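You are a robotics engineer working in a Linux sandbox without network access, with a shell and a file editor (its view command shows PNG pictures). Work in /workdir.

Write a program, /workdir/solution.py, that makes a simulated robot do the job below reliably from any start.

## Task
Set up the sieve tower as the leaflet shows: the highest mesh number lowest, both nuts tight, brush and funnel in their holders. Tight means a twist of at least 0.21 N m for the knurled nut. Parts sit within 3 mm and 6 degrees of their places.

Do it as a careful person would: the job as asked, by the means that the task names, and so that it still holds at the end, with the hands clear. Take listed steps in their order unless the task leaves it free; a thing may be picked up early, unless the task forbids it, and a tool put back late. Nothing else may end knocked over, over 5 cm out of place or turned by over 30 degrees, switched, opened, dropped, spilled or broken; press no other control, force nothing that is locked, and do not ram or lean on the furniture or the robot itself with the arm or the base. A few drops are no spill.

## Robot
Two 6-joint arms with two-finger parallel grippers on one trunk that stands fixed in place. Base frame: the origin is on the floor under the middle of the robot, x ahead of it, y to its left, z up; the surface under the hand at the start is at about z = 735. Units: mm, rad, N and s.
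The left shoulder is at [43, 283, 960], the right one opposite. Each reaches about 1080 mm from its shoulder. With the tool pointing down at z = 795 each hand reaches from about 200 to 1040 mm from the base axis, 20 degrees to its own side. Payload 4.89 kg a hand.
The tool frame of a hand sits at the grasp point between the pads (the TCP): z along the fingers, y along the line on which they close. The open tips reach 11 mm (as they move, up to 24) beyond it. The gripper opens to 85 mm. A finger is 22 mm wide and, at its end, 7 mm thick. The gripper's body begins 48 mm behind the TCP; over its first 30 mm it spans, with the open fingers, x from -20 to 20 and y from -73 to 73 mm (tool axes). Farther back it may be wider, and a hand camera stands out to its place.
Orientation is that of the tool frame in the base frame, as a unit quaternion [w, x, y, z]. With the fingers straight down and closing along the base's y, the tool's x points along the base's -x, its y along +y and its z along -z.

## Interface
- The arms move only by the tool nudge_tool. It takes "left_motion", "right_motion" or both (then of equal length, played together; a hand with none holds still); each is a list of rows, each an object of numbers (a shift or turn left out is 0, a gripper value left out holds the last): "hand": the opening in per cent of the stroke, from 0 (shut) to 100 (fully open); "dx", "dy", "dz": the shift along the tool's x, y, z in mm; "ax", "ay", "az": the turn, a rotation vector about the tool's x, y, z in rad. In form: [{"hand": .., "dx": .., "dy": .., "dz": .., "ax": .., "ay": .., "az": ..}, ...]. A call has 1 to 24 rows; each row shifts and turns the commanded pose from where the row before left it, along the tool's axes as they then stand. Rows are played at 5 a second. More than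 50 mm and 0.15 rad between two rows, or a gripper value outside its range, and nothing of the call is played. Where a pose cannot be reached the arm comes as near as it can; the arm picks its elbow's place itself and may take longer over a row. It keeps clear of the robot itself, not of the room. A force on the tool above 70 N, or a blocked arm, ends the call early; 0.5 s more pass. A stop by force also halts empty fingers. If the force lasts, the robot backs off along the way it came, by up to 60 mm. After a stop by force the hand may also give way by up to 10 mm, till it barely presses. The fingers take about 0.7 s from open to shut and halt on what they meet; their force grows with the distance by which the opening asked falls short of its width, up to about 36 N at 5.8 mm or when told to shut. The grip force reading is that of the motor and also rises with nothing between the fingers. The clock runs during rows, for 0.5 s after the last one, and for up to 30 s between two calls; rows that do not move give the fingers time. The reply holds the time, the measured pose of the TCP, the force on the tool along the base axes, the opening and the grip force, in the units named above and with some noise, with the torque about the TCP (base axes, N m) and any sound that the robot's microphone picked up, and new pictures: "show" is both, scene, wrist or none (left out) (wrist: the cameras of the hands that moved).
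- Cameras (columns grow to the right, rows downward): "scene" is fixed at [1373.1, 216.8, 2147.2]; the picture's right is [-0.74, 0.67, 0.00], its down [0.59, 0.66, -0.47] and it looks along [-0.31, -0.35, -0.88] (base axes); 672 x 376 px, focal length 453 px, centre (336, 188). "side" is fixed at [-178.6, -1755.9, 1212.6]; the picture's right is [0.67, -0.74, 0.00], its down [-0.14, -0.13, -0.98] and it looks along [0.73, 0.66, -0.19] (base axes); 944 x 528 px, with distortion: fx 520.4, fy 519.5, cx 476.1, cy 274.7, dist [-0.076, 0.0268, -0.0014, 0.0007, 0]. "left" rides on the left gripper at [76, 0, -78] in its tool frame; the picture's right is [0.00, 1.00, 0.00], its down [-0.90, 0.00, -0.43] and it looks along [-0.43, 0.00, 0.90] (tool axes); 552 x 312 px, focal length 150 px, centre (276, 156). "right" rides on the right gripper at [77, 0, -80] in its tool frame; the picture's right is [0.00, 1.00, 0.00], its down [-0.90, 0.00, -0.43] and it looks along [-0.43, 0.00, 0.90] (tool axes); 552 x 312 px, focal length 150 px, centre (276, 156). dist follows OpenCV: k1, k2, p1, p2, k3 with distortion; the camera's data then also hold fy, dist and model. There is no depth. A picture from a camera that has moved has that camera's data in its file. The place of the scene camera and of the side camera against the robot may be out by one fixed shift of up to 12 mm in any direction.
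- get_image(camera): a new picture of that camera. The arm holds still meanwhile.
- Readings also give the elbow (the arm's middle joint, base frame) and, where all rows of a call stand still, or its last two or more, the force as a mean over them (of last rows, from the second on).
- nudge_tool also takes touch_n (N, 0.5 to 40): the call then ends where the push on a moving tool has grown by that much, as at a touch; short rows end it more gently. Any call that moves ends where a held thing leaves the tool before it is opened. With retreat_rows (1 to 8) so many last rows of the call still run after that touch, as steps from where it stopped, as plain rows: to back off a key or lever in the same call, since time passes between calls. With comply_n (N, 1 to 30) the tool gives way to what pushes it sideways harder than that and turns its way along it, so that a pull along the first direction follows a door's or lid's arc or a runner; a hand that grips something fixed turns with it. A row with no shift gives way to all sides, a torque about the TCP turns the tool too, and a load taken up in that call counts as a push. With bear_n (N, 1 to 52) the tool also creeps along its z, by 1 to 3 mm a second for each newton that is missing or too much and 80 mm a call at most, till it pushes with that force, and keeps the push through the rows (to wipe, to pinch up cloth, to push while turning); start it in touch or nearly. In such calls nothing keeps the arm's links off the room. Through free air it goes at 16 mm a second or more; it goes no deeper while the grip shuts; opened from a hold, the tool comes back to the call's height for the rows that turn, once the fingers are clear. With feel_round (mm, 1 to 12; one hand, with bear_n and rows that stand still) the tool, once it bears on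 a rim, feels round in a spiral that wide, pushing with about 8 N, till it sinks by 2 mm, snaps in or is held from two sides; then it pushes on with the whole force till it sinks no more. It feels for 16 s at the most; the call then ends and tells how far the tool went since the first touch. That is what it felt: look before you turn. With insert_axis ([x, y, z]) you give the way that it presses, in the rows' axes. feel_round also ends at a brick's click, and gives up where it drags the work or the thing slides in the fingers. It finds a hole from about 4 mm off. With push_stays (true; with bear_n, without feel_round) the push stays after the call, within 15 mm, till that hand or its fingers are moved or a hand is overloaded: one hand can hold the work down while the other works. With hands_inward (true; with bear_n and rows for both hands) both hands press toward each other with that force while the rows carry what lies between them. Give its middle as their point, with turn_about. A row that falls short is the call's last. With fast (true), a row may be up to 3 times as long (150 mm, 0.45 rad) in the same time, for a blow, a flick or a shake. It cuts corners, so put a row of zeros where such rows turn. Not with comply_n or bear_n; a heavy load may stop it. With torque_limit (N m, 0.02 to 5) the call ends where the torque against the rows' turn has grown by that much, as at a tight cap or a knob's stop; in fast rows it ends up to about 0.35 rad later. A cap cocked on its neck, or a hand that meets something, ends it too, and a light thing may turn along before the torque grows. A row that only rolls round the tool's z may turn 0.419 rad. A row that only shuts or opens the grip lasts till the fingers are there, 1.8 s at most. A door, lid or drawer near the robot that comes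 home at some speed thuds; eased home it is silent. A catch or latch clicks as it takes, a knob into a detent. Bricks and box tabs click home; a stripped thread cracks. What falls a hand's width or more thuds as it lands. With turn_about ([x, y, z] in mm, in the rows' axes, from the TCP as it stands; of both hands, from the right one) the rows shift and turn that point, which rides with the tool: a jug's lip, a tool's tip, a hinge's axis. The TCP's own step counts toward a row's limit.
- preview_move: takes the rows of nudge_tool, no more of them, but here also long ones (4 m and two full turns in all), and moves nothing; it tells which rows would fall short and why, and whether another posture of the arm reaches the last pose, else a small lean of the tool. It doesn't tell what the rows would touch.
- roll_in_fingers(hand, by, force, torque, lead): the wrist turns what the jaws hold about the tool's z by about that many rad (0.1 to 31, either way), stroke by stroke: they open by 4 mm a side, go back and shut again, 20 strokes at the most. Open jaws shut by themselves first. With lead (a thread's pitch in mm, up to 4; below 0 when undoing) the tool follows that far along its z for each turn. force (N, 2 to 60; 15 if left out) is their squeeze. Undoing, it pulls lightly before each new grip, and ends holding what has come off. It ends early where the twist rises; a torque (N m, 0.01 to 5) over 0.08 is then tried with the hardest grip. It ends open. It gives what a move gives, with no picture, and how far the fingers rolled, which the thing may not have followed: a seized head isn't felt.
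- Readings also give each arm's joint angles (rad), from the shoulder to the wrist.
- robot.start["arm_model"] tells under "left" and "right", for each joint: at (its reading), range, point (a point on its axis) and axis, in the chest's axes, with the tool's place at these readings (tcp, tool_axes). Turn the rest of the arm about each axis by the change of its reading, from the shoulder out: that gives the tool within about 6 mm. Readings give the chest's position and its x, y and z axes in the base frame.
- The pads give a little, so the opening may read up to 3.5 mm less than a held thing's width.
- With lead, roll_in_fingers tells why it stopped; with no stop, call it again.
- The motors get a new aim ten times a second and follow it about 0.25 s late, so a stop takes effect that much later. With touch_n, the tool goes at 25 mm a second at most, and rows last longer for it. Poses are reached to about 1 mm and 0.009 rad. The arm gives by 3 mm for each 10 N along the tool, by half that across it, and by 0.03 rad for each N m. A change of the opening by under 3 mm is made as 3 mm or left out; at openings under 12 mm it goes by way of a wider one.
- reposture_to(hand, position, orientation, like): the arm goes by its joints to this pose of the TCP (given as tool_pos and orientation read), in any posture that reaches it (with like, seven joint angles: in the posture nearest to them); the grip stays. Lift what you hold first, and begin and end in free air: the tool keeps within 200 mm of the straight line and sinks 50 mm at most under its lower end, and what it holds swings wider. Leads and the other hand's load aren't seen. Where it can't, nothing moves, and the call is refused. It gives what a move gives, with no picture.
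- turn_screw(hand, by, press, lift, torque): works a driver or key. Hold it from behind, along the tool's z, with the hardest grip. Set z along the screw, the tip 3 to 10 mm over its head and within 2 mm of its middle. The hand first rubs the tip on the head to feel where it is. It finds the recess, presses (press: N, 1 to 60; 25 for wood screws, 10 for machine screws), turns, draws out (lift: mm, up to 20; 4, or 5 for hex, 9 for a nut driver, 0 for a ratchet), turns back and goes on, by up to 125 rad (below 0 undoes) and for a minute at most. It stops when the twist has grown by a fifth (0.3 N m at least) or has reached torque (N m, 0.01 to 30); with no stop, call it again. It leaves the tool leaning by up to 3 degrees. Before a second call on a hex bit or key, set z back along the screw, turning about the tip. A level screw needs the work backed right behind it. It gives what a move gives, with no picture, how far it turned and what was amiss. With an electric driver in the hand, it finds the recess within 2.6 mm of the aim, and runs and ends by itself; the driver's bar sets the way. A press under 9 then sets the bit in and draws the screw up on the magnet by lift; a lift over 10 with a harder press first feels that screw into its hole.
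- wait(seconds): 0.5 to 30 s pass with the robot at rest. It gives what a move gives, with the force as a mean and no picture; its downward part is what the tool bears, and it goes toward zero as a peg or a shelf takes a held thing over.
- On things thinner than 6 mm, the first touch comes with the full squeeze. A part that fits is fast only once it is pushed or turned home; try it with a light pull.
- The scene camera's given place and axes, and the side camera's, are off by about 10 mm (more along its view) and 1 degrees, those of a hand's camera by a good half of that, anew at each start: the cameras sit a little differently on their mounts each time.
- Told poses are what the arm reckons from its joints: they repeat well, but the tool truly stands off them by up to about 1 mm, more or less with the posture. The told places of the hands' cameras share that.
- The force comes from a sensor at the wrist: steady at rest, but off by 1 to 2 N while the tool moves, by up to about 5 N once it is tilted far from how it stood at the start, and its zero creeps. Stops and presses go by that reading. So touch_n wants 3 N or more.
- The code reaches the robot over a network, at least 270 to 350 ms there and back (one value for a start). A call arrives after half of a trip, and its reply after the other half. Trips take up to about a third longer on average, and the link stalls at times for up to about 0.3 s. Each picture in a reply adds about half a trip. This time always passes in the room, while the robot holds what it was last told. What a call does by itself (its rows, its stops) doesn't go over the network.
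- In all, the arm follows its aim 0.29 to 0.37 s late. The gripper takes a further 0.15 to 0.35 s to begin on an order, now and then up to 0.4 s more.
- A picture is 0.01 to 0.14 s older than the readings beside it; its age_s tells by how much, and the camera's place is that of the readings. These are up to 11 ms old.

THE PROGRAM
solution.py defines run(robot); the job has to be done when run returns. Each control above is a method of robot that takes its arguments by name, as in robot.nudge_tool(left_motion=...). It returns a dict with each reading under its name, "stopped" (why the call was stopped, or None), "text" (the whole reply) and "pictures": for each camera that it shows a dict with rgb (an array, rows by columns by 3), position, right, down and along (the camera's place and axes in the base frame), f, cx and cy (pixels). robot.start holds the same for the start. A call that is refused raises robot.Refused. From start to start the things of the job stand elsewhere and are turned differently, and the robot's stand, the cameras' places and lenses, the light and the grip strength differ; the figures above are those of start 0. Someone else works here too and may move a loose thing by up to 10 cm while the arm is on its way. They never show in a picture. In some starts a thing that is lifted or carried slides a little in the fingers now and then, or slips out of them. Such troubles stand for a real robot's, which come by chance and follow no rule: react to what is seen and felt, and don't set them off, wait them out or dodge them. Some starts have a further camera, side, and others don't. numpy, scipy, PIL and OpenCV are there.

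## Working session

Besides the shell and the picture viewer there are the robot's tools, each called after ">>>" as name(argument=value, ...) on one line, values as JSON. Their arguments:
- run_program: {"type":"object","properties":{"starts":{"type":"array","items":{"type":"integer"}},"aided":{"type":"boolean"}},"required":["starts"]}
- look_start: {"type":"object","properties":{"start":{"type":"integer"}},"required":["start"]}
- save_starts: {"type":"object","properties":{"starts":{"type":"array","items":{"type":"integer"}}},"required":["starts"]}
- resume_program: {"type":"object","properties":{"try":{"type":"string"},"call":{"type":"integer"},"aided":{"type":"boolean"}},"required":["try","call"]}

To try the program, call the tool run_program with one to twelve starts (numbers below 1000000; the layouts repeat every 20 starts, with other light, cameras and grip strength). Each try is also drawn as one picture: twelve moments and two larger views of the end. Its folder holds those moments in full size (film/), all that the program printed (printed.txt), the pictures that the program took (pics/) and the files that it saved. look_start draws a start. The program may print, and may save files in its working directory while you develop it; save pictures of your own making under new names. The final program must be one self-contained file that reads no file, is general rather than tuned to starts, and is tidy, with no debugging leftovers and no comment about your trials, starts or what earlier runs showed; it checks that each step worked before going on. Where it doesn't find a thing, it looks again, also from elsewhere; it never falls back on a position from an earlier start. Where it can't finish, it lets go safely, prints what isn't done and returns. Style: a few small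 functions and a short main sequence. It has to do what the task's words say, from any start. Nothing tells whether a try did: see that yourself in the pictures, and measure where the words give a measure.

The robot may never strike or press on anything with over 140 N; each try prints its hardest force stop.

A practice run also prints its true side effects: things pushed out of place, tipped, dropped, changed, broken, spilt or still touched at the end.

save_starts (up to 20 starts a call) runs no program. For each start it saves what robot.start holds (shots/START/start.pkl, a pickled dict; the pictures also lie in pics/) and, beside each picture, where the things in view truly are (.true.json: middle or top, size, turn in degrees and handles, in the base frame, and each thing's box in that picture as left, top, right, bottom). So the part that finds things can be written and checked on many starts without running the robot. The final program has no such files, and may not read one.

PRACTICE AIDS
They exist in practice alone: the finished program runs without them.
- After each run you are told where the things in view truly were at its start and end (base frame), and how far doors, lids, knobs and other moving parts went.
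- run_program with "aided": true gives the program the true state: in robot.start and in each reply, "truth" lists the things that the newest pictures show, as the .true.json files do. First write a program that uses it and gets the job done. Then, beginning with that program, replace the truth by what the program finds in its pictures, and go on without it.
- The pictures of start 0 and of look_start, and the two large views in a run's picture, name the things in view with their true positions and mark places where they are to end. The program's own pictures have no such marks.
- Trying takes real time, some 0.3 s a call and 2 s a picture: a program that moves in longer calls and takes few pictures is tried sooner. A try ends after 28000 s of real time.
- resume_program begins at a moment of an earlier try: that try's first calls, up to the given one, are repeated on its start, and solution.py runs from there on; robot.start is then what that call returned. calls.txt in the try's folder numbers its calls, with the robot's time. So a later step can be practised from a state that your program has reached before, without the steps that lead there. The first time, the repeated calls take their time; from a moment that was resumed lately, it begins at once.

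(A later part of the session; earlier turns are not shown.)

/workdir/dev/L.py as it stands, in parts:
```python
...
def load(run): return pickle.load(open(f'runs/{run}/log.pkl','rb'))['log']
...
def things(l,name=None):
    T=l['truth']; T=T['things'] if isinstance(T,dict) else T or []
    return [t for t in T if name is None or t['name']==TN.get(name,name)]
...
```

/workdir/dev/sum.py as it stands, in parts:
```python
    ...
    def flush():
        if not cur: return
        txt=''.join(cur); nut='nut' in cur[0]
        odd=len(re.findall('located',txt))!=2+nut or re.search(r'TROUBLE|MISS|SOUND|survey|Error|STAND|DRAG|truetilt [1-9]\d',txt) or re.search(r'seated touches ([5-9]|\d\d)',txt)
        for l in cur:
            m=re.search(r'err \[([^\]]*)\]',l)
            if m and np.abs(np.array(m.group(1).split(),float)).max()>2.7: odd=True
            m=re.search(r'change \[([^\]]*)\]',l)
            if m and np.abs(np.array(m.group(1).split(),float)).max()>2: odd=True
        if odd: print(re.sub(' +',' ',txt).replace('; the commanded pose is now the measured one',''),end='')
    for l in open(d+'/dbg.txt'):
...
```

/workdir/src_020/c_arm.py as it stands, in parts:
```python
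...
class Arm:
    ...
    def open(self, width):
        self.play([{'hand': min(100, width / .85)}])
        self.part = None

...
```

View /workdir/v/a.png

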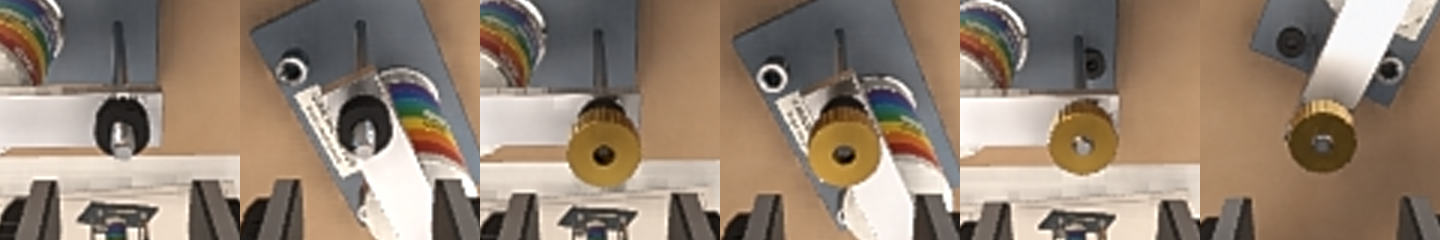

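```bash
cd /workdir && c(){ sed 's/  */ /g; s/; the commanded pose is now the measured one//; s/<run_path>.Trouble: //' | cut -c1-150; }; sed -n '/== right buffer/,$p' runs/020_start47/dbg.txt | c | head -52; export OMP_NUM_THREADS=1; python3 - <<'E'
exec(open('/workdir/dev/L.py').read())
for run in ('020_start47','020_start58','020_start57'):
    L=load(run); last=None
    for i,l in enumerate(L):
        T=things(l,'catch pan')+things(l,'clamp bar')
        if len(T)==2 and T[1]['centre'][2]>900:
            k=(T[0]['centre'][:2],T[1]['centre'][:2],T[1]['yaw'])
            if k!=last: print(run,i,l['tag'],l['part'],l['side'],l['call'],k); last=k
E
```

```text
== right buffer call 666 clock 1363 real 2066
 located [93, 94] right [ -56.7 -384. 753. ] tilt 0 like 0.80 ex 0.71 err [ 0.3 -0.3 0.5] truetilt 0 
 plan right to [ 0. -70. 923.] angles [-0. -0. 0.3]
 picked 95 w 18.0 shift [-0.6 0.1 0. ] err [-0.3 -0.2 0.5] truetilt 0
 hold 96 w 18.0 change [0. 0. 0. 0. 0. 0.] err [-0.2 -1. 0.5] truetilt 0 angles [-0.3 0.3 90.1]
 seated touches 1 [0.3] [ 0.3 -0.7 0.3] F [0.2, -1.5, 1.3]
 located [97, 98] right [ 0.3 -70. 928.6] tilt 0 like 0.67 ex 0.56 err [-0.1 -0.2 0.1] truetilt 0 GOAL
== left buffer call 719 clock 1470 real 2194
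 located [99, 100] right [ -9.1 -346.2 753. ] tilt 0 like 0.82 ex 0.71 err [-0.1 -0.3 0.5] truetilt 0 
 plan right to [-140. 0. 747.] angles [ 8.1 -8.1 45.3]
 picked 101 w 18.7 shift [ 0.6 -0.3 0. ] err [ 0.4 -0.6 0.5] truetilt 0
 located [102, 103] right [-139.4 -0.2 753. ] tilt 0 like 0.70 ex 0.64 err [ 0.1 -0.6 0.5] truetilt 0 
 plan right to [ 0. 70. 923.] angles [ 0. -0. 0.3]
 picked 104 w 18.0 shift [ 0.2 -0.2 -0. ] err [ 0.3 -0.8 0.5] truetilt 0
 hold 105 w 18.0 change [0. 0. 0. 0. 0. 0.] err [0.2 1.1 0.5] truetilt 0 angles [-0.2 0.1 90.1]
 seated touches 1 [0.2] [0.4 0.7 0.2] F [0.3, -1.0, 1.4]
 located [106, 107] left [ 0.2 69.9 929.3] tilt 0 like 0.62 ex 0.58 err [ 0.3 -0.8 0.9] truetilt 0 GOAL
== right nut call 804 clock 1654 real 2432
 located [108, 109] right [-153.3 -368.7 753.5] tilt 0 like 0.86 ex 0.73 err [-0.3 -0.1 1. ] truetilt 0 
 plan right to [ 0. -70. 935.] angles [-0. 0. 0.4]
 picked 110 w 25.9 shift [ 0.5 -0.5 -0. ] err [ 0.1 -0.6 1. ] truetilt 0
 hold 111 w 25.9 change [0. 0. 0. 0. 0. 0.] err [ 0.8 -0.4 0.2] truetilt 0 angles [-0.1 -0.1 0. ]
 seated touches 4 [14. 11.4 6.8 6.8] [ 2.1 -4.4 6.8] F [-2.2, -3.5, 1.8]
 STAND moved [ 6.6 -3.8 0. 0. 0. -5.4]
 located [112, 113] right [ -3.8 -71.3 948.4] tilt 0 like 0.75 ex 0.74 err [-0.6 -0.1 -0.1] truetilt 0 
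 plan right to [ 0. -70. 935.] angles [0. 0. 0.3]
 picked 114 w 25.9 shift [1.5 0.5 0. ] err [ 0.9 0.3 -0.1] truetilt 0
 hold 115 w 25.9 change [0. 0. 0. 0. 0. 0.] err [ 0.5 -0.4 -0.1] truetilt 1 angles [-0.1 0.5 0.1]
 STOP 873 stopped in row 2 (right hand): it sank and bears again, or is held from two sides
 seated touches 4 [15.4 15.4 7.2 7.2] [-3.4 -3.5 7.2] F [0.9, -1.5, 1.4]
 STAND moved [-0.9 -2.7 -0. 0. 0. -2.8]
 located [116, 117] right [ -3.1 -71.2 948.4] tilt 0 like 0.75 ex 0.77 err [-0.8 -0.6 -0.1] truetilt 0 
 roll [475.9, 21.0, 965.7] ['clock: 1907.3', 'fingers rolled: 17.628', 'strokes: 7']
 roll [475.8, 20.9, 962.9] ['clock: 1972.4', 'fingers rolled: 15.708', 'strokes: 6']
 roll [475.8, 21.0, 962.6] ['clock: 2009.7', 'fingers rolled: 4.625', 'strokes: 4', 'stopped: the twist at the wrist rose to the torque asked for']
 located [118, 119] right [ -2.1 -71.3 939.9] tilt 0 like 0.68 ex 0.66 err [ 0.1 -0.8 -1.6] truetilt 0 GOAL
== left nut call 899 clock 2024 real 3777
 located [120, 121] right [-209.1 -308.2 747.8] tilt 90 like 0.61 ex 0.60 err [-0.1 -0.2 0.3] truetilt 90 
 plan NONE
 TROUBLE 913 no way was found to grasp the left nut [-216. -306.9 823.4] w 42.5
 located [122, 123] right [-209.3 -308. 747.6] tilt 95 like 0.59 ex 0.65 err [-0.3 -0. 0.1] truetilt 90 
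 plan NONE
 TROUBLE 921 no way was found to grasp the left nut [-208.9 -307.8 823. ] w 42.5
 located [124, 125] right [-208.2 -307.8 747.4] tilt 88 like 0.48 ex 0.68 err [ 0.8 0.1 -0.1] truetilt 90 
 plan NONE
 TROUBLE 929 no way was found to grasp the left nut [-209.9 -309. 823.3] w 42.5
 located [126, 127] right [-209.8 -307.8 748.6] tilt 92 like 0.58 ex 0.70 err [-0.8 0.2 1.2] truetilt 90 
 plan right to [-143. -3. 756.] angles [-3.2 34.3 5.4]
 picked 128 w 25.9 shift [-0. 0.1 -0. ] err [-0.8 0.3 1.2] truetilt 90
 TROUBLE 948 the left nut cannot be set down as it is held [-205.6 -307.2 767. ] w 25.9
 located [129, 130] right [-209.1 -308.2 747.7] tilt 89 like 0.61 ex 0.77 err [-0.1 -0.2 0.2] truetilt 90 
 plan NONE
020_start47 90 measure_hold clamp bar right 654 ([476.0, 98.0], [476.0, 98.0], 90.0)
020_start47 112 close_views right nut right 850 ([481.0, 93.0], [481.0, 93.0], 87.0)
020_start47 115 measure_hold right nut right 866 ([480.0, 90.0], [480.0, 91.0], 86.0)
020_start58 91 measure_hold clamp bar right 666 ([626.0, 149.0], [625.0, 149.0], 90.0)
020_start58 92 close_views clamp bar right 677 ([626.0, 149.0], [626.0, 149.0], 90.0)
020_start58 98 close_views right buffer right 733 ([627.0, 148.0], [627.0, 148.0], 89.0)
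020_start58 104 close_views left buffer left 789 ([627.0, 148.0], [626.0, 149.0], 88.0)
020_start58 110 close_views right nut right 834 ([627.0, 148.0], [627.0, 149.0], 88.0)
020_start58 118 close_views left nut left 907 ([627.0, 148.0], [626.0, 149.0], 88.0)
020_start58 120 close_views left nut left 925 ([627.0, 148.0], [627.0, 149.0], 88.0)
020_start57 87 measure_hold clamp bar right 625 ([526.0, 49.0], [525.0, 48.0], 91.0)
020_start57 88 close_views clamp bar right 634 ([526.0, 49.0], [525.0, 49.0], 90.0)
020_start57 111 close_views right nut right 830 ([526.0, 49.0], [525.0, 48.0], 90.0)
020_start57 120 close_views left nut left 915 ([526.0, 49.0], [525.0, 49.0], 90.0)
```

```bash
cd /workdir; ls; wc -l src/*; cat dev/build.sh
```

```text
data
dev
pics
runs
shots
solution.py
src
src_016
src_018
src_020
start0
v
  267 src/a_model.py
  258 src/b_vision.py
  164 src/c_arm.py
  468 src/d_job.py
 1157 total
#!/bin/bash
# dev/build.sh [final | runs/X call]
cd /workdir
cat src/a_model.py src/b_vision.py src/c_arm.py src/d_job.py > solution.py
[ "$1" = final ] && exit
cat dev/debug.py >> solution.py
[ -n "$EXP" ] && cat dev/$EXP.py >> solution.py
python3 - "$@" <<'P' >> solution.py
import sys,pickle,numpy as np
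def L(o): return o.tolist() if isinstance(o,np.ndarray) else {k:L(v) for k,v in o.items()} if isinstance(o,dict) else [L(v) for v in o] if isinstance(o,(list,tuple)) else o
print('RESUME=',repr(pickle.dumps(L(pickle.load(open(sys.argv[1]+'/log.pkl','rb'))['states'][int(sys.argv[2])]))) if len(sys.argv)>2 else None)
P
```

```bash
cd /workdir; cat src/d_job.py
```

```text
# ---------------------------------------------------------------- getting about

class Cell:
    """The two arms and the parts."""

    def __init__(self, robot):
        self.arms = [Arm(robot, 'left', 1), Arm(robot, 'right', -1)]
        self.robot, self.parts, self.working = robot, parts_in_order(), None

    def besides(self, part):
        return [other for other in self.parts if other is not part]

    def use(self, arm):
        """Takes the other arm out of this one's way."""
        other = self.working
        if other not in (None, arm):
            place = apply(inv(other.stand), other.shoulder)[0] + 340, other.side * 340, 1020
            travel(self, other, aimed(place))
        self.working = arm


def travel(cell, arm, target):
    """Brings the hand to the target, over whatever is in the way. A load stays as low as it safely can."""
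    cell.use(arm)
    load, lowest = [], 880
    if arm.part:
        body = hull(arm.part.kind)
        load = [apply(arm.held, corners(np.ravel([body.min(0), body.max(0)], 'F')))]
        lowest = 790 + arm.pose[2, 3] - apply(arm.pose @ arm.held, body)[:, 2].min()
    space, path = Space(arm, cell.besides(arm.part), arm.opening, load), between(arm.pose, target, 14)
    needed = maximum_filter1d([space.clear_height(pose, lowest) for pose in path], 7)
    needed = np.minimum(np.maximum.accumulate(needed), np.maximum.accumulate(needed[::-1])[::-1])
    heights = np.maximum(needed, min(arm.pose[2, 3], target[2, 3]))
    for height, leg in itertools.groupby(zip(heights[1:], path[1:]), key=lambda stop: stop[0]):
        end = list(leg)[-1][1]
        change_height(arm, height)
        arm.move(raised(end, height - end[2, 3]), 25 if load else 45)
    if norm(arm.pose[:2, 3] - target[:2, 3]) > 15:
        arm.ease(raised(target, max(0, arm.pose[2, 3] - target[2, 3] - 30)))
    change_height(arm, target[2, 3])


def change_height(arm, height):
    rise = height - arm.pose[2, 3]
    if rise < -2:
        arm.ease(raised(arm.pose, rise))
    elif rise > 2:
        arm.move(raised(arm.pose, rise), 25)


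def look_from(cell, arm, tool):
    travel(cell, arm, arm.within_reach(tool))
    return arm.look()


# ---------------------------------------------------------------- finding things

def find_stand(arm):
    """Looks down from high up, from several places if need be, till the stand is seen."""
    for x, y in ((480, 200), (650, 200), (560, 50), (380, 100)):
        arm.move(aimed((x, arm.side * y, 1130), 0, .3))
        match, stand = rough_stand([arm.look()])
        if match > .5:
            return stand
    raise Trouble('the stand was not found')


def calibrate(cell, arm):
    """Measures the stand's place and the camera's seat from pictures of the stand."""
    s, views = arm.side, []
    high = [(-60, 60, 1120, 0, .2), (0, 0, 990, 0, 0), (0, 20, 990, 1.5, 0), (-30, 60, 990, -.75, .3),
            (0, 20, 990, -1.5, 0), (-130, 100, 990, -.6, -.3)]
    low = [(-130, 100, 880, -.6, -.3), (-130, 0, 880, 0, -.4), (-115, -30, 850, .5, -.45)]
    for stops in (high, low):
        views += [look_from(cell, arm, aimed((x, s * y, z), s * yaw, pitch)) for x, y, z, yaw, pitch in stops]
        if fit_stand(arm, views, True) < .5:
            raise Trouble('the stand could not be measured')
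    arm.balance = white_balance(views)


def nearest(views, place):
    return sorted(views, key=lambda view: norm(view.pose[:2, 3] - place[:2]))[:4]


def search(cell, part, views):
    """The likeliest pose of the part where no other one is known to be, with its score."""
    taken = [(centre_of(p)[:2], min(p.kind.width, 30) * .8) for p in cell.besides(part) if p.pose is not None]
    taken += [(place, 20) for place in [(0, 0), *part.misses[-3:]]]
    usual, unusual = resting_turns(part.kind)
    best = -math.inf, None
    for turns, handicap in ((usual, 0), (unusual[::2], .1)):
        for tile in itertools.product((-192, -64, 64), range(-384, 385, 128)) if best[0] < .65 else ():
            near = nearest(views, np.array(tile))
            pose, = candidates(part, near, turns, [tile], 64, 4, taken, keep=1)
            if all(norm(apply(pose, middle(part.kind))[:2] - place) > radius * .8 for place, radius in taken):
                score = likeness(part, near, pose)[0] - handicap - .1 * oddness(part.kind, pose)
                best = max(best, (score, pose), key=lambda found: found[0])
    return best


def share_out(cell, views):
    """Finds all loose parts in the views. Where two claim the same thing, the better match gets it."""
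    loose = [part for part in cell.parts if not part.placed]
    for part in loose:
        part.pose = None
    claims = {part: search(cell, part, views) for part in loose}
    while claims:
        part = max(claims, key=lambda part: claims[part][0] * (2 if part.kind is SIEVE else 1))    # by its colour
        part.pose = claims.pop(part)[1]
        for rival, (_, pose) in claims.items():
            if norm(apply(pose, middle(rival.kind))[:2] - centre_of(part)[:2]) < min(part.kind.width, 30) * .8:
                claims[rival] = search(cell, rival, views)


def survey(cell):
    """Looks over the whole board and finds the loose parts."""
    views = []
    for arm in sorted(cell.arms, key=lambda arm: arm is not cell.working):
        views += [look_from(cell, arm, aimed((x, arm.side * y, 1000), 0, .2))
                  for x, y in ((-160, 130), (0, 130), (0, 300), (-160, 300))]
    share_out(cell, views)


def close_views(cell, part):
    """Two near pictures of the part, from different sides."""
    centre, options = centre_of(part), []
    for arm in cell.arms:
        space, others = Space(arm, cell.parts, arm.opening), Space(arm, cell.besides(part), arm.opening)
        for yaw, pitch, away in itertools.product(np.arange(-2, 2.1, .4), (0, -.3, .3, -.6), (75, 130, 220)):
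            tool = aimed(centre, yaw, pitch) @ frame(-away * UP)
            strain = (space.strain(tool) + others.cover(tool, centre) + away / 20
                      + 3 * (arm is not cell.working) - arm.side * centre[1] / 30)
            options.append((strain, arm, tool, unit(apply(tool, CAMERA) - centre)))
    strain, arm, first, ray = min(options, key=lambda o: o[0])
    if strain == math.inf:
        return []
    second = min((o for o in options if o[1] is arm), key=lambda o: o[0] - 12 * min(norm(o[3] - ray), .7))[2]
    return [look_from(cell, arm, tool) for tool in (first, second)]


def follow_stand(cell, views):
    """Measures the stand again, since its loose board may have been pushed."""
    arm = views[0].arm
    before, quality = arm.stand, np.mean([stand_likeness(view) for view in views])
    better = fit_stand(arm, views, False) > max(quality + .03, .5)
    change, arm.stand = inv(before) @ arm.stand, before
    for arm in cell.arms if better else ():
        arm.stand = arm.stand @ change


def recognise(cell, part, views):
    """The part's pose in the views, near where it was last seen; None if it is not there."""
    centre = centre_of(part)[:2]
    if norm(centre - part.goal[:2]) < 25:
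        follow_stand(cell, views)
        pose = examine_goal(part, views)
        if likeness(part, views, pose)[0] > part.kind.sure:
            return pose
    pose = examine(part, views, centre)
    return pose if likeness(part, views, pose)[0] > part.kind.sure else None


def locate(cell, part):
    """Measures the part's pose from near by. Where it is not as last seen, looks for it anew."""
    for attempt in range(9):
        if part.pose is None and attempt % 4 == 2:
            part.pose = goal_of(part)
        elif part.pose is None:
            survey(cell)
        views = close_views(cell, part)
        pose = recognise(cell, part, views) if views else None
        if pose is not None:
            keep_face = part.kind is NUT and pose[:3, 2] @ part.pose[:3, 2] < -.5     # its faces look alike
            part.pose, part.misses = pose @ flipped(NUT) if keep_face else pose, []
            return True
        cell.working.failures.append(cell.working.pose)
        part.misses.append(centre_of(part)[:2])
        part.pose = None
    return False


# ---------------------------------------------------------------- choosing a grasp

def grasp_for(kind, pitch, tilt, along):
    """The tool's pose in the frame of a part that stands, lies or is upside down, as its tilt says."""
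    height = np.mean(kind.band) if 1 < tilt < 2.1 else kind.band[0] + 11 * abs(math.sin(pitch)) + 9 * math.cos(pitch)
    grasp = aimed((height + along) * UP, 0, pitch) @ frame((9 - tip_reach(kind.width)) * UP)
    return grasp if tilt < 2.1 else frame(sum(kind.band) * UP) @ pitched(math.pi) @ grasp


def off_ground(tool, kind):
    """The pose, raised as far as keeps the fingers off the ground."""
    tips = np.vstack([gripper_blocks(kind.width + more)[:2, :4] for more in (0, 16)])
    pads = apply(tool, np.array([tips - UP * back for back in range(0, 30, 4)]))
    return raised(tool, max(0, (ground(pads, 2) + 2 - pads[..., 2]).max()))


def easiest_hold(space, kind, pose, grasp):
    """Of the turns that leave a part at this pose the same, the easiest to grasp: its strain and pose."""
    flips = [np.eye(4)] + [flipped(kind)] * kind.two_way
    level = math.atan2(pose[2, 1], pose[2, 0]) if norm(pose[2, :2]) > .05 and kind is not CLAMP else 0
    options = []
    for flip, angle in itertools.product(flips, np.arange(0, 6.2, math.pi / (1 if kind is CLAMP else 12))):
        turned = pose @ yawed(level + angle) @ flip
        tool = off_ground(turned @ grasp, kind)
        rise = (tool - turned @ grasp)[2, 3]
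        strain = space.strain(tool) + space.cover(tool, apply(pose, middle(kind))) if rise < 7 else math.inf
        options.append((strain + 2 * rise, turned))
    return min(options, key=lambda o: o[0])


def plan(cell, part, start, end, pitches):
    """The arm, the part's turn and the grasp that bring it most easily from start to end; None if none can."""
    ways = []
    for arm in cell.arms:
        space = Space(arm, cell.besides(part), part.kind.width + 16)
        for pitch, along in itertools.product(pitches, (0, -5, 5) if 1 < tilt_of(start) < 2.1 else (0,)):
            grasp = grasp_for(part.kind, pitch, tilt_of(start), along)
            strain, turned = easiest_hold(space, part.kind, start, grasp)
            if strain < math.inf:
                strain += easiest_hold(space, part.kind, end, grasp)[0] + abs(along) - arm.side * start[1, 3] / 30
                ways.append((strain, arm, turned, grasp))
    best = min(ways, key=lambda way: way[0], default=[math.inf])
    return best[1:] if best[0] < math.inf else None


def free_places(cell, part, turns):
    """Poses in which the part could be set on the board, those before the stand first."""
    points, body = Space(cell.arms[0], cell.besides(part), 85).points, hull(part.kind)
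    spots = itertools.product(range(-140, 60, 45), range(-315, 316, 45), [0])
    for spot, turn in itertools.product(sorted(spots, key=lambda spot: math.dist(spot, (-140, 0, 0))), turns):
        pose = frame(spot) @ turn @ frame(-middle(part.kind))
        filled = apply(pose, body)
        if (inside(BOARD, filled, -15).all() and not inside(PLATE, filled, 20).any()
                and cdist(filled[:, :2], points[:, :2]).min() > 30):
            yield raised(pose, BOARD[5] - filled[:, 2].min())


def next_move(cell, part):
    """Where to bring the part and how: to its goal if one sure grasp does that, else to a free place first."""
    kind, goal, tilt = part.kind, goal_of(part), tilt_of(part.pose)
    slender = kind in (FUNNEL, BRUSH)
    way = (slender or tilt < .12) and plan(cell, part, part.pose, goal, kind.pitches)
    if way:
        return goal, way
    if tilt > 2.1:                    # upside down: first on its side
        turns, last_stop = around(math.pi / 2, 8), False
    elif tilt > 1 and not slender:    # on its side: set down at a slant, it falls on its foot
        turns, last_stop = around(.7, 8), False
    else:
        turns, last_stop = [yawed(math.pi / 2)] + around(1.5, 6) * slender, True
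    for rest in itertools.islice(free_places(cell, part, turns), 50):
        way = plan(cell, part, part.pose, rest, ANY_PITCH)
        if way and (not last_stop or plan(cell, part, rest, goal, kind.pitches)):
            return rest, way
    return None


# ---------------------------------------------------------------- handling

def holds(arm, kind):
    return -5 < arm.opening - kind.width < 3


def pick(cell, part, arm, pose, grasp):
    """Goes down to the part, makes sure that it is still there, and grips it."""
    kind = part.kind
    arm.open(kind.width + 16)
    travel(cell, arm, raised(off_ground(pose @ grasp, kind), 30))
    arm.ease(off_ground(pose @ grasp, kind), 5)
    views = [arm.look()]
    seen = refined(part, views, pose, LEVEL)
    there = likeness(part, views, seen)[0] > .25 and norm(seen[:3, 3] - pose[:3, 3]) < 6
    if not there and len(arm.failures) < 4:
        raise Trouble(f'the {part.name} is not seen between the fingers')
    seen = seen if there and tilt_of(pose) < 1 and kind is not BRUSH else pose
    arm.settle(off_ground(seen @ grasp, kind))
    arm.play([{'hand': kind.squeeze}])
    if not holds(arm, kind):
        arm.open(kind.width + 16)
        raise Trouble(f'the {part.name} did not come between the fingers')
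    arm.part, arm.held = part, inv(grasp)
    arm.held[:3, 3] = (inv(arm.pose) @ seen)[:3, 3] * [1, 0, 1]       # the pads centre and square it


def measure_hold(arm):
    """Sees how the part now sits in the fingers; it may have slid."""
    part, views = arm.part, [arm.look()]
    poses = [refined(part, views, arm.pose @ frame(UP * slide) @ arm.held, IN_HAND, (3, 2, 2, 1.5, 1.5))
             for slide in (0, -3, 3, -6, 6)]
    best = max(poses, key=lambda pose: merit(part, views, pose) * (1.4 if pose is poses[0] else 1))
    held = inv(arm.pose) @ best
    return held if norm(held[:3, 3] - arm.held[:3, 3]) > 2.5 else arm.held


def seat(arm, kind, tool):
    """Lowers the part into its seat. Where it stands on a rim instead, feels for the way in."""
    def press():
        """How far above its seat the part comes to stand."""
        arm.move(raised(arm.pose, tool[2, 3] - 5 - arm.pose[2, 3]), 2, touch_n=5)
        return arm.pose[2, 3] - tool[2, 3]

    def enter(offset):
        arm.settle(frame(offset + UP * (kind.depth + 9)) @ tool)
        return press()

    if enter(0) < kind.play or press() < kind.play:
        return
    if kind in (SIEVE, LID):          # feeling round would drag the loose tower along
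        tried = [(arm.pose[2, 3] - tool[2, 3], 0)]
        for offset in (1.5 * turn[:3, 0] for turn in around(0, 6)):
            arm.move(raised(arm.pose, kind.depth + 3), 5)
            tried.append((enter(offset), offset))
            if tried[-1][0] < kind.play:
                return
        arm.move(raised(arm.pose, kind.depth + 3), 5)
        enter(min(tried, key=lambda trial: trial[0])[1])
        return
    for _ in range(2):
        arm.play([{}, {}], bear_n=10, feel_round=3, insert_axis=(-tool[2, :3]).tolist())
        if press() < kind.play:
            return
    raise Trouble('it did not go into its seat')


def put(cell, arm, end):
    """Carries the held part to the pose, sets it down and lets go."""
    part, kind = arm.part, arm.part.kind
    at_goal = np.allclose(end, goal_of(part))
    strain, end = easiest_hold(Space(arm, cell.besides(part), kind.width + 16), kind, end, inv(arm.held))
    if strain == math.inf:
        raise Trouble(f'the {part.name} cannot be set down as it is held')
    planned = off_ground(end @ inv(arm.held), kind)
    travel(cell, arm, raised(planned, kind.depth * at_goal + 16))
    if not holds(arm, kind):
        raise Trouble(f'the {part.name} has slipped')
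    if at_goal:
        tool = end @ inv(measure_hold(arm))
        seat(arm, kind, raised(tool, max(0, (planned - tool)[2, 3])))     # the finger tips go no deeper than planned
    else:
        arm.move(raised(arm.pose, -24), 2, touch_n=4)
    part.pose = end
    arm.open(kind.width + 16)


def drag_clear(cell, part):
    """Presses on a part that the fingers cannot get round, and draws it to where they can."""
    others = Space(cell.arms[0], cell.besides(part), 85).points
    for distance, turn in itertools.product((18, 35), around(0, 4)):
        shift = frame(distance * turn[:3, 0])
        filled = apply(shift @ part.pose, hull(part.kind))
        free = room_gap(filled).min() > -3 and filled[:, 0].mean() > TABLE_EDGE + 10 and cdist(filled, others).min() > 8
        way = free and plan(cell, part, shift @ part.pose, shift @ part.pose, (0,))
        if way:
            arm, pose, grasp = way
            tool = inv(shift) @ pose @ grasp
            arm.open(0)
            travel(cell, arm, raised(tool, filled[:, 2].max() + tip_reach(0) + 8 - tool[2, 3]))
            arm.move(raised(arm.pose, -14), 2, touch_n=4)
            arm.move(shift @ arm.pose, 1.5, bear_n=12)
            change_height(arm, arm.pose[2, 3] + 25)
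            part.pose = shift @ part.pose
            return
    raise Trouble(f'no way was found to grasp the {part.name}')


def tighten(cell, nut):
    """Runs the nut down its rod and tightens it. One that is down and still turns freely is upside down."""
    pose = frame((*nut.goal[:2], nut.pose[2, 3]))
    way = plan(cell, nut, pose, pose, NUT.pitches)
    if not way:
        raise Trouble(f'the {nut.name} is out of reach')
    arm, pose, grasp = way
    arm.open(NUT.width + 14)
    travel(cell, arm, pose @ grasp)
    arm.settle(pose @ grasp)
    down = is_at_goal(nut)
    for _ in range(2 if down else 4):
        arm.reply = arm.robot.roll_in_fingers(hand=arm.name, by=25, force=15, torque=TWIST, lead=PITCH)
        if 'rose to the torque' in arm.reply['text']:
            arm.open(NUT.width + 14)
            return
    if down:
        nut.pose = nut.pose @ flipped(NUT)
    raise Trouble(f'the {nut.name} did not come tight')


def is_at_goal(part, above=0, aside=4):
    """Whether the part was seen upright in its seat, or at most so much above it and aside."""
    top, aim = (apply(pose, hull(part.kind))[:, 2].max() for pose in (part.pose, goal_of(part)))
    return (norm(centre_of(part)[:2] - part.goal[:2]) < aside and -3.5 < top - aim < 3.5 + above
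            and tilt_of(part.pose) < .1)


def let_go(cell):
    """Sets down whatever the working hand still holds: on a free place, or failing that where it is."""
    arm, troubles = cell.working, (Trouble, StopIteration, cell.robot.Refused)
    if arm.part is None:
        return
    part, empty = arm.part, max(arm.part.kind.squeeze * .85 + .8, 4)
    arm.reply = cell.robot.wait(seconds=1)        # empty fingers need a moment to shut
    if arm.opening > empty:
        with contextlib.suppress(*troubles):
            return put(cell, arm, next(free_places(cell, part, [yawed(math.pi / 2)])))
    if arm.opening > empty:
        with contextlib.suppress(*troubles):
            arm.move(raised(arm.pose, TABLE_TOP - arm.pose[2, 3]), 5, touch_n=4)
    below = (arm.pose @ arm.held)[:2, 3]
    part.pose = goal_of(part) if norm(below - part.goal[:2]) < 25 else frame((*below, BOARD[5]))
    arm.open(max(arm.opening, part.kind.width) + 16)


# ---------------------------------------------------------------- the job

def install(cell, part):
    """Works on the part till it is seen at its goal, and, if it is a nut, tight."""
    tight = part.kind is not NUT
    for arm in cell.arms:
        arm.failures = []
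    for attempt in range(16):
        aside = 2.1 + attempt / 10 if part.kind in (SIEVE, LID) else 4      # the play of the tower's joints adds up
        try:
            if not locate(cell, part):
                break
            if tight and is_at_goal(part, 0, aside):
                part.pose, part.placed = goal_of(part), True
                return
            if part.kind is NUT and is_at_goal(part, 10):
                tighten(cell, part)
                tight = True
            elif move := next_move(cell, part):
                end, (arm, pose, grasp) = move
                pick(cell, part, arm, pose, grasp)
                put(cell, arm, end)
            else:
                drag_clear(cell, part)
        except (Trouble, cell.robot.Refused) as trouble:
            print(f'{part.name}: {trouble}')
            cell.working.failures.append(cell.working.pose)
            let_go(cell)
    raise Trouble(f'the {part.name} ' + ('was not found' if part.pose is None else 'could not be put in its place'))


def prepare(cell):
    """Finds the stand, lets each arm measure it, and finds the parts."""
    left, right = cell.arms
    right.move(aimed((400, -330, 1050)))
    left.stand = find_stand(left)
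    for arm in cell.arms:
        arm.stand = left.stand
        cell.use(arm)
        calibrate(cell, arm)
    survey(cell)


def run(robot):
    cell = Cell(robot)
    try:
        prepare(cell)
        for part in cell.parts:
            install(cell, part)
    except (Trouble, robot.Refused) as trouble:
        print(f'Stopped: {trouble}')
    with contextlib.suppress(Trouble, robot.Refused):
        cell.use(None)
    undone = [part.name for part in cell.parts if not part.placed]
    print('Not done: ' + ', '.join(undone) if undone else 'The sieve tower is set up.')
```

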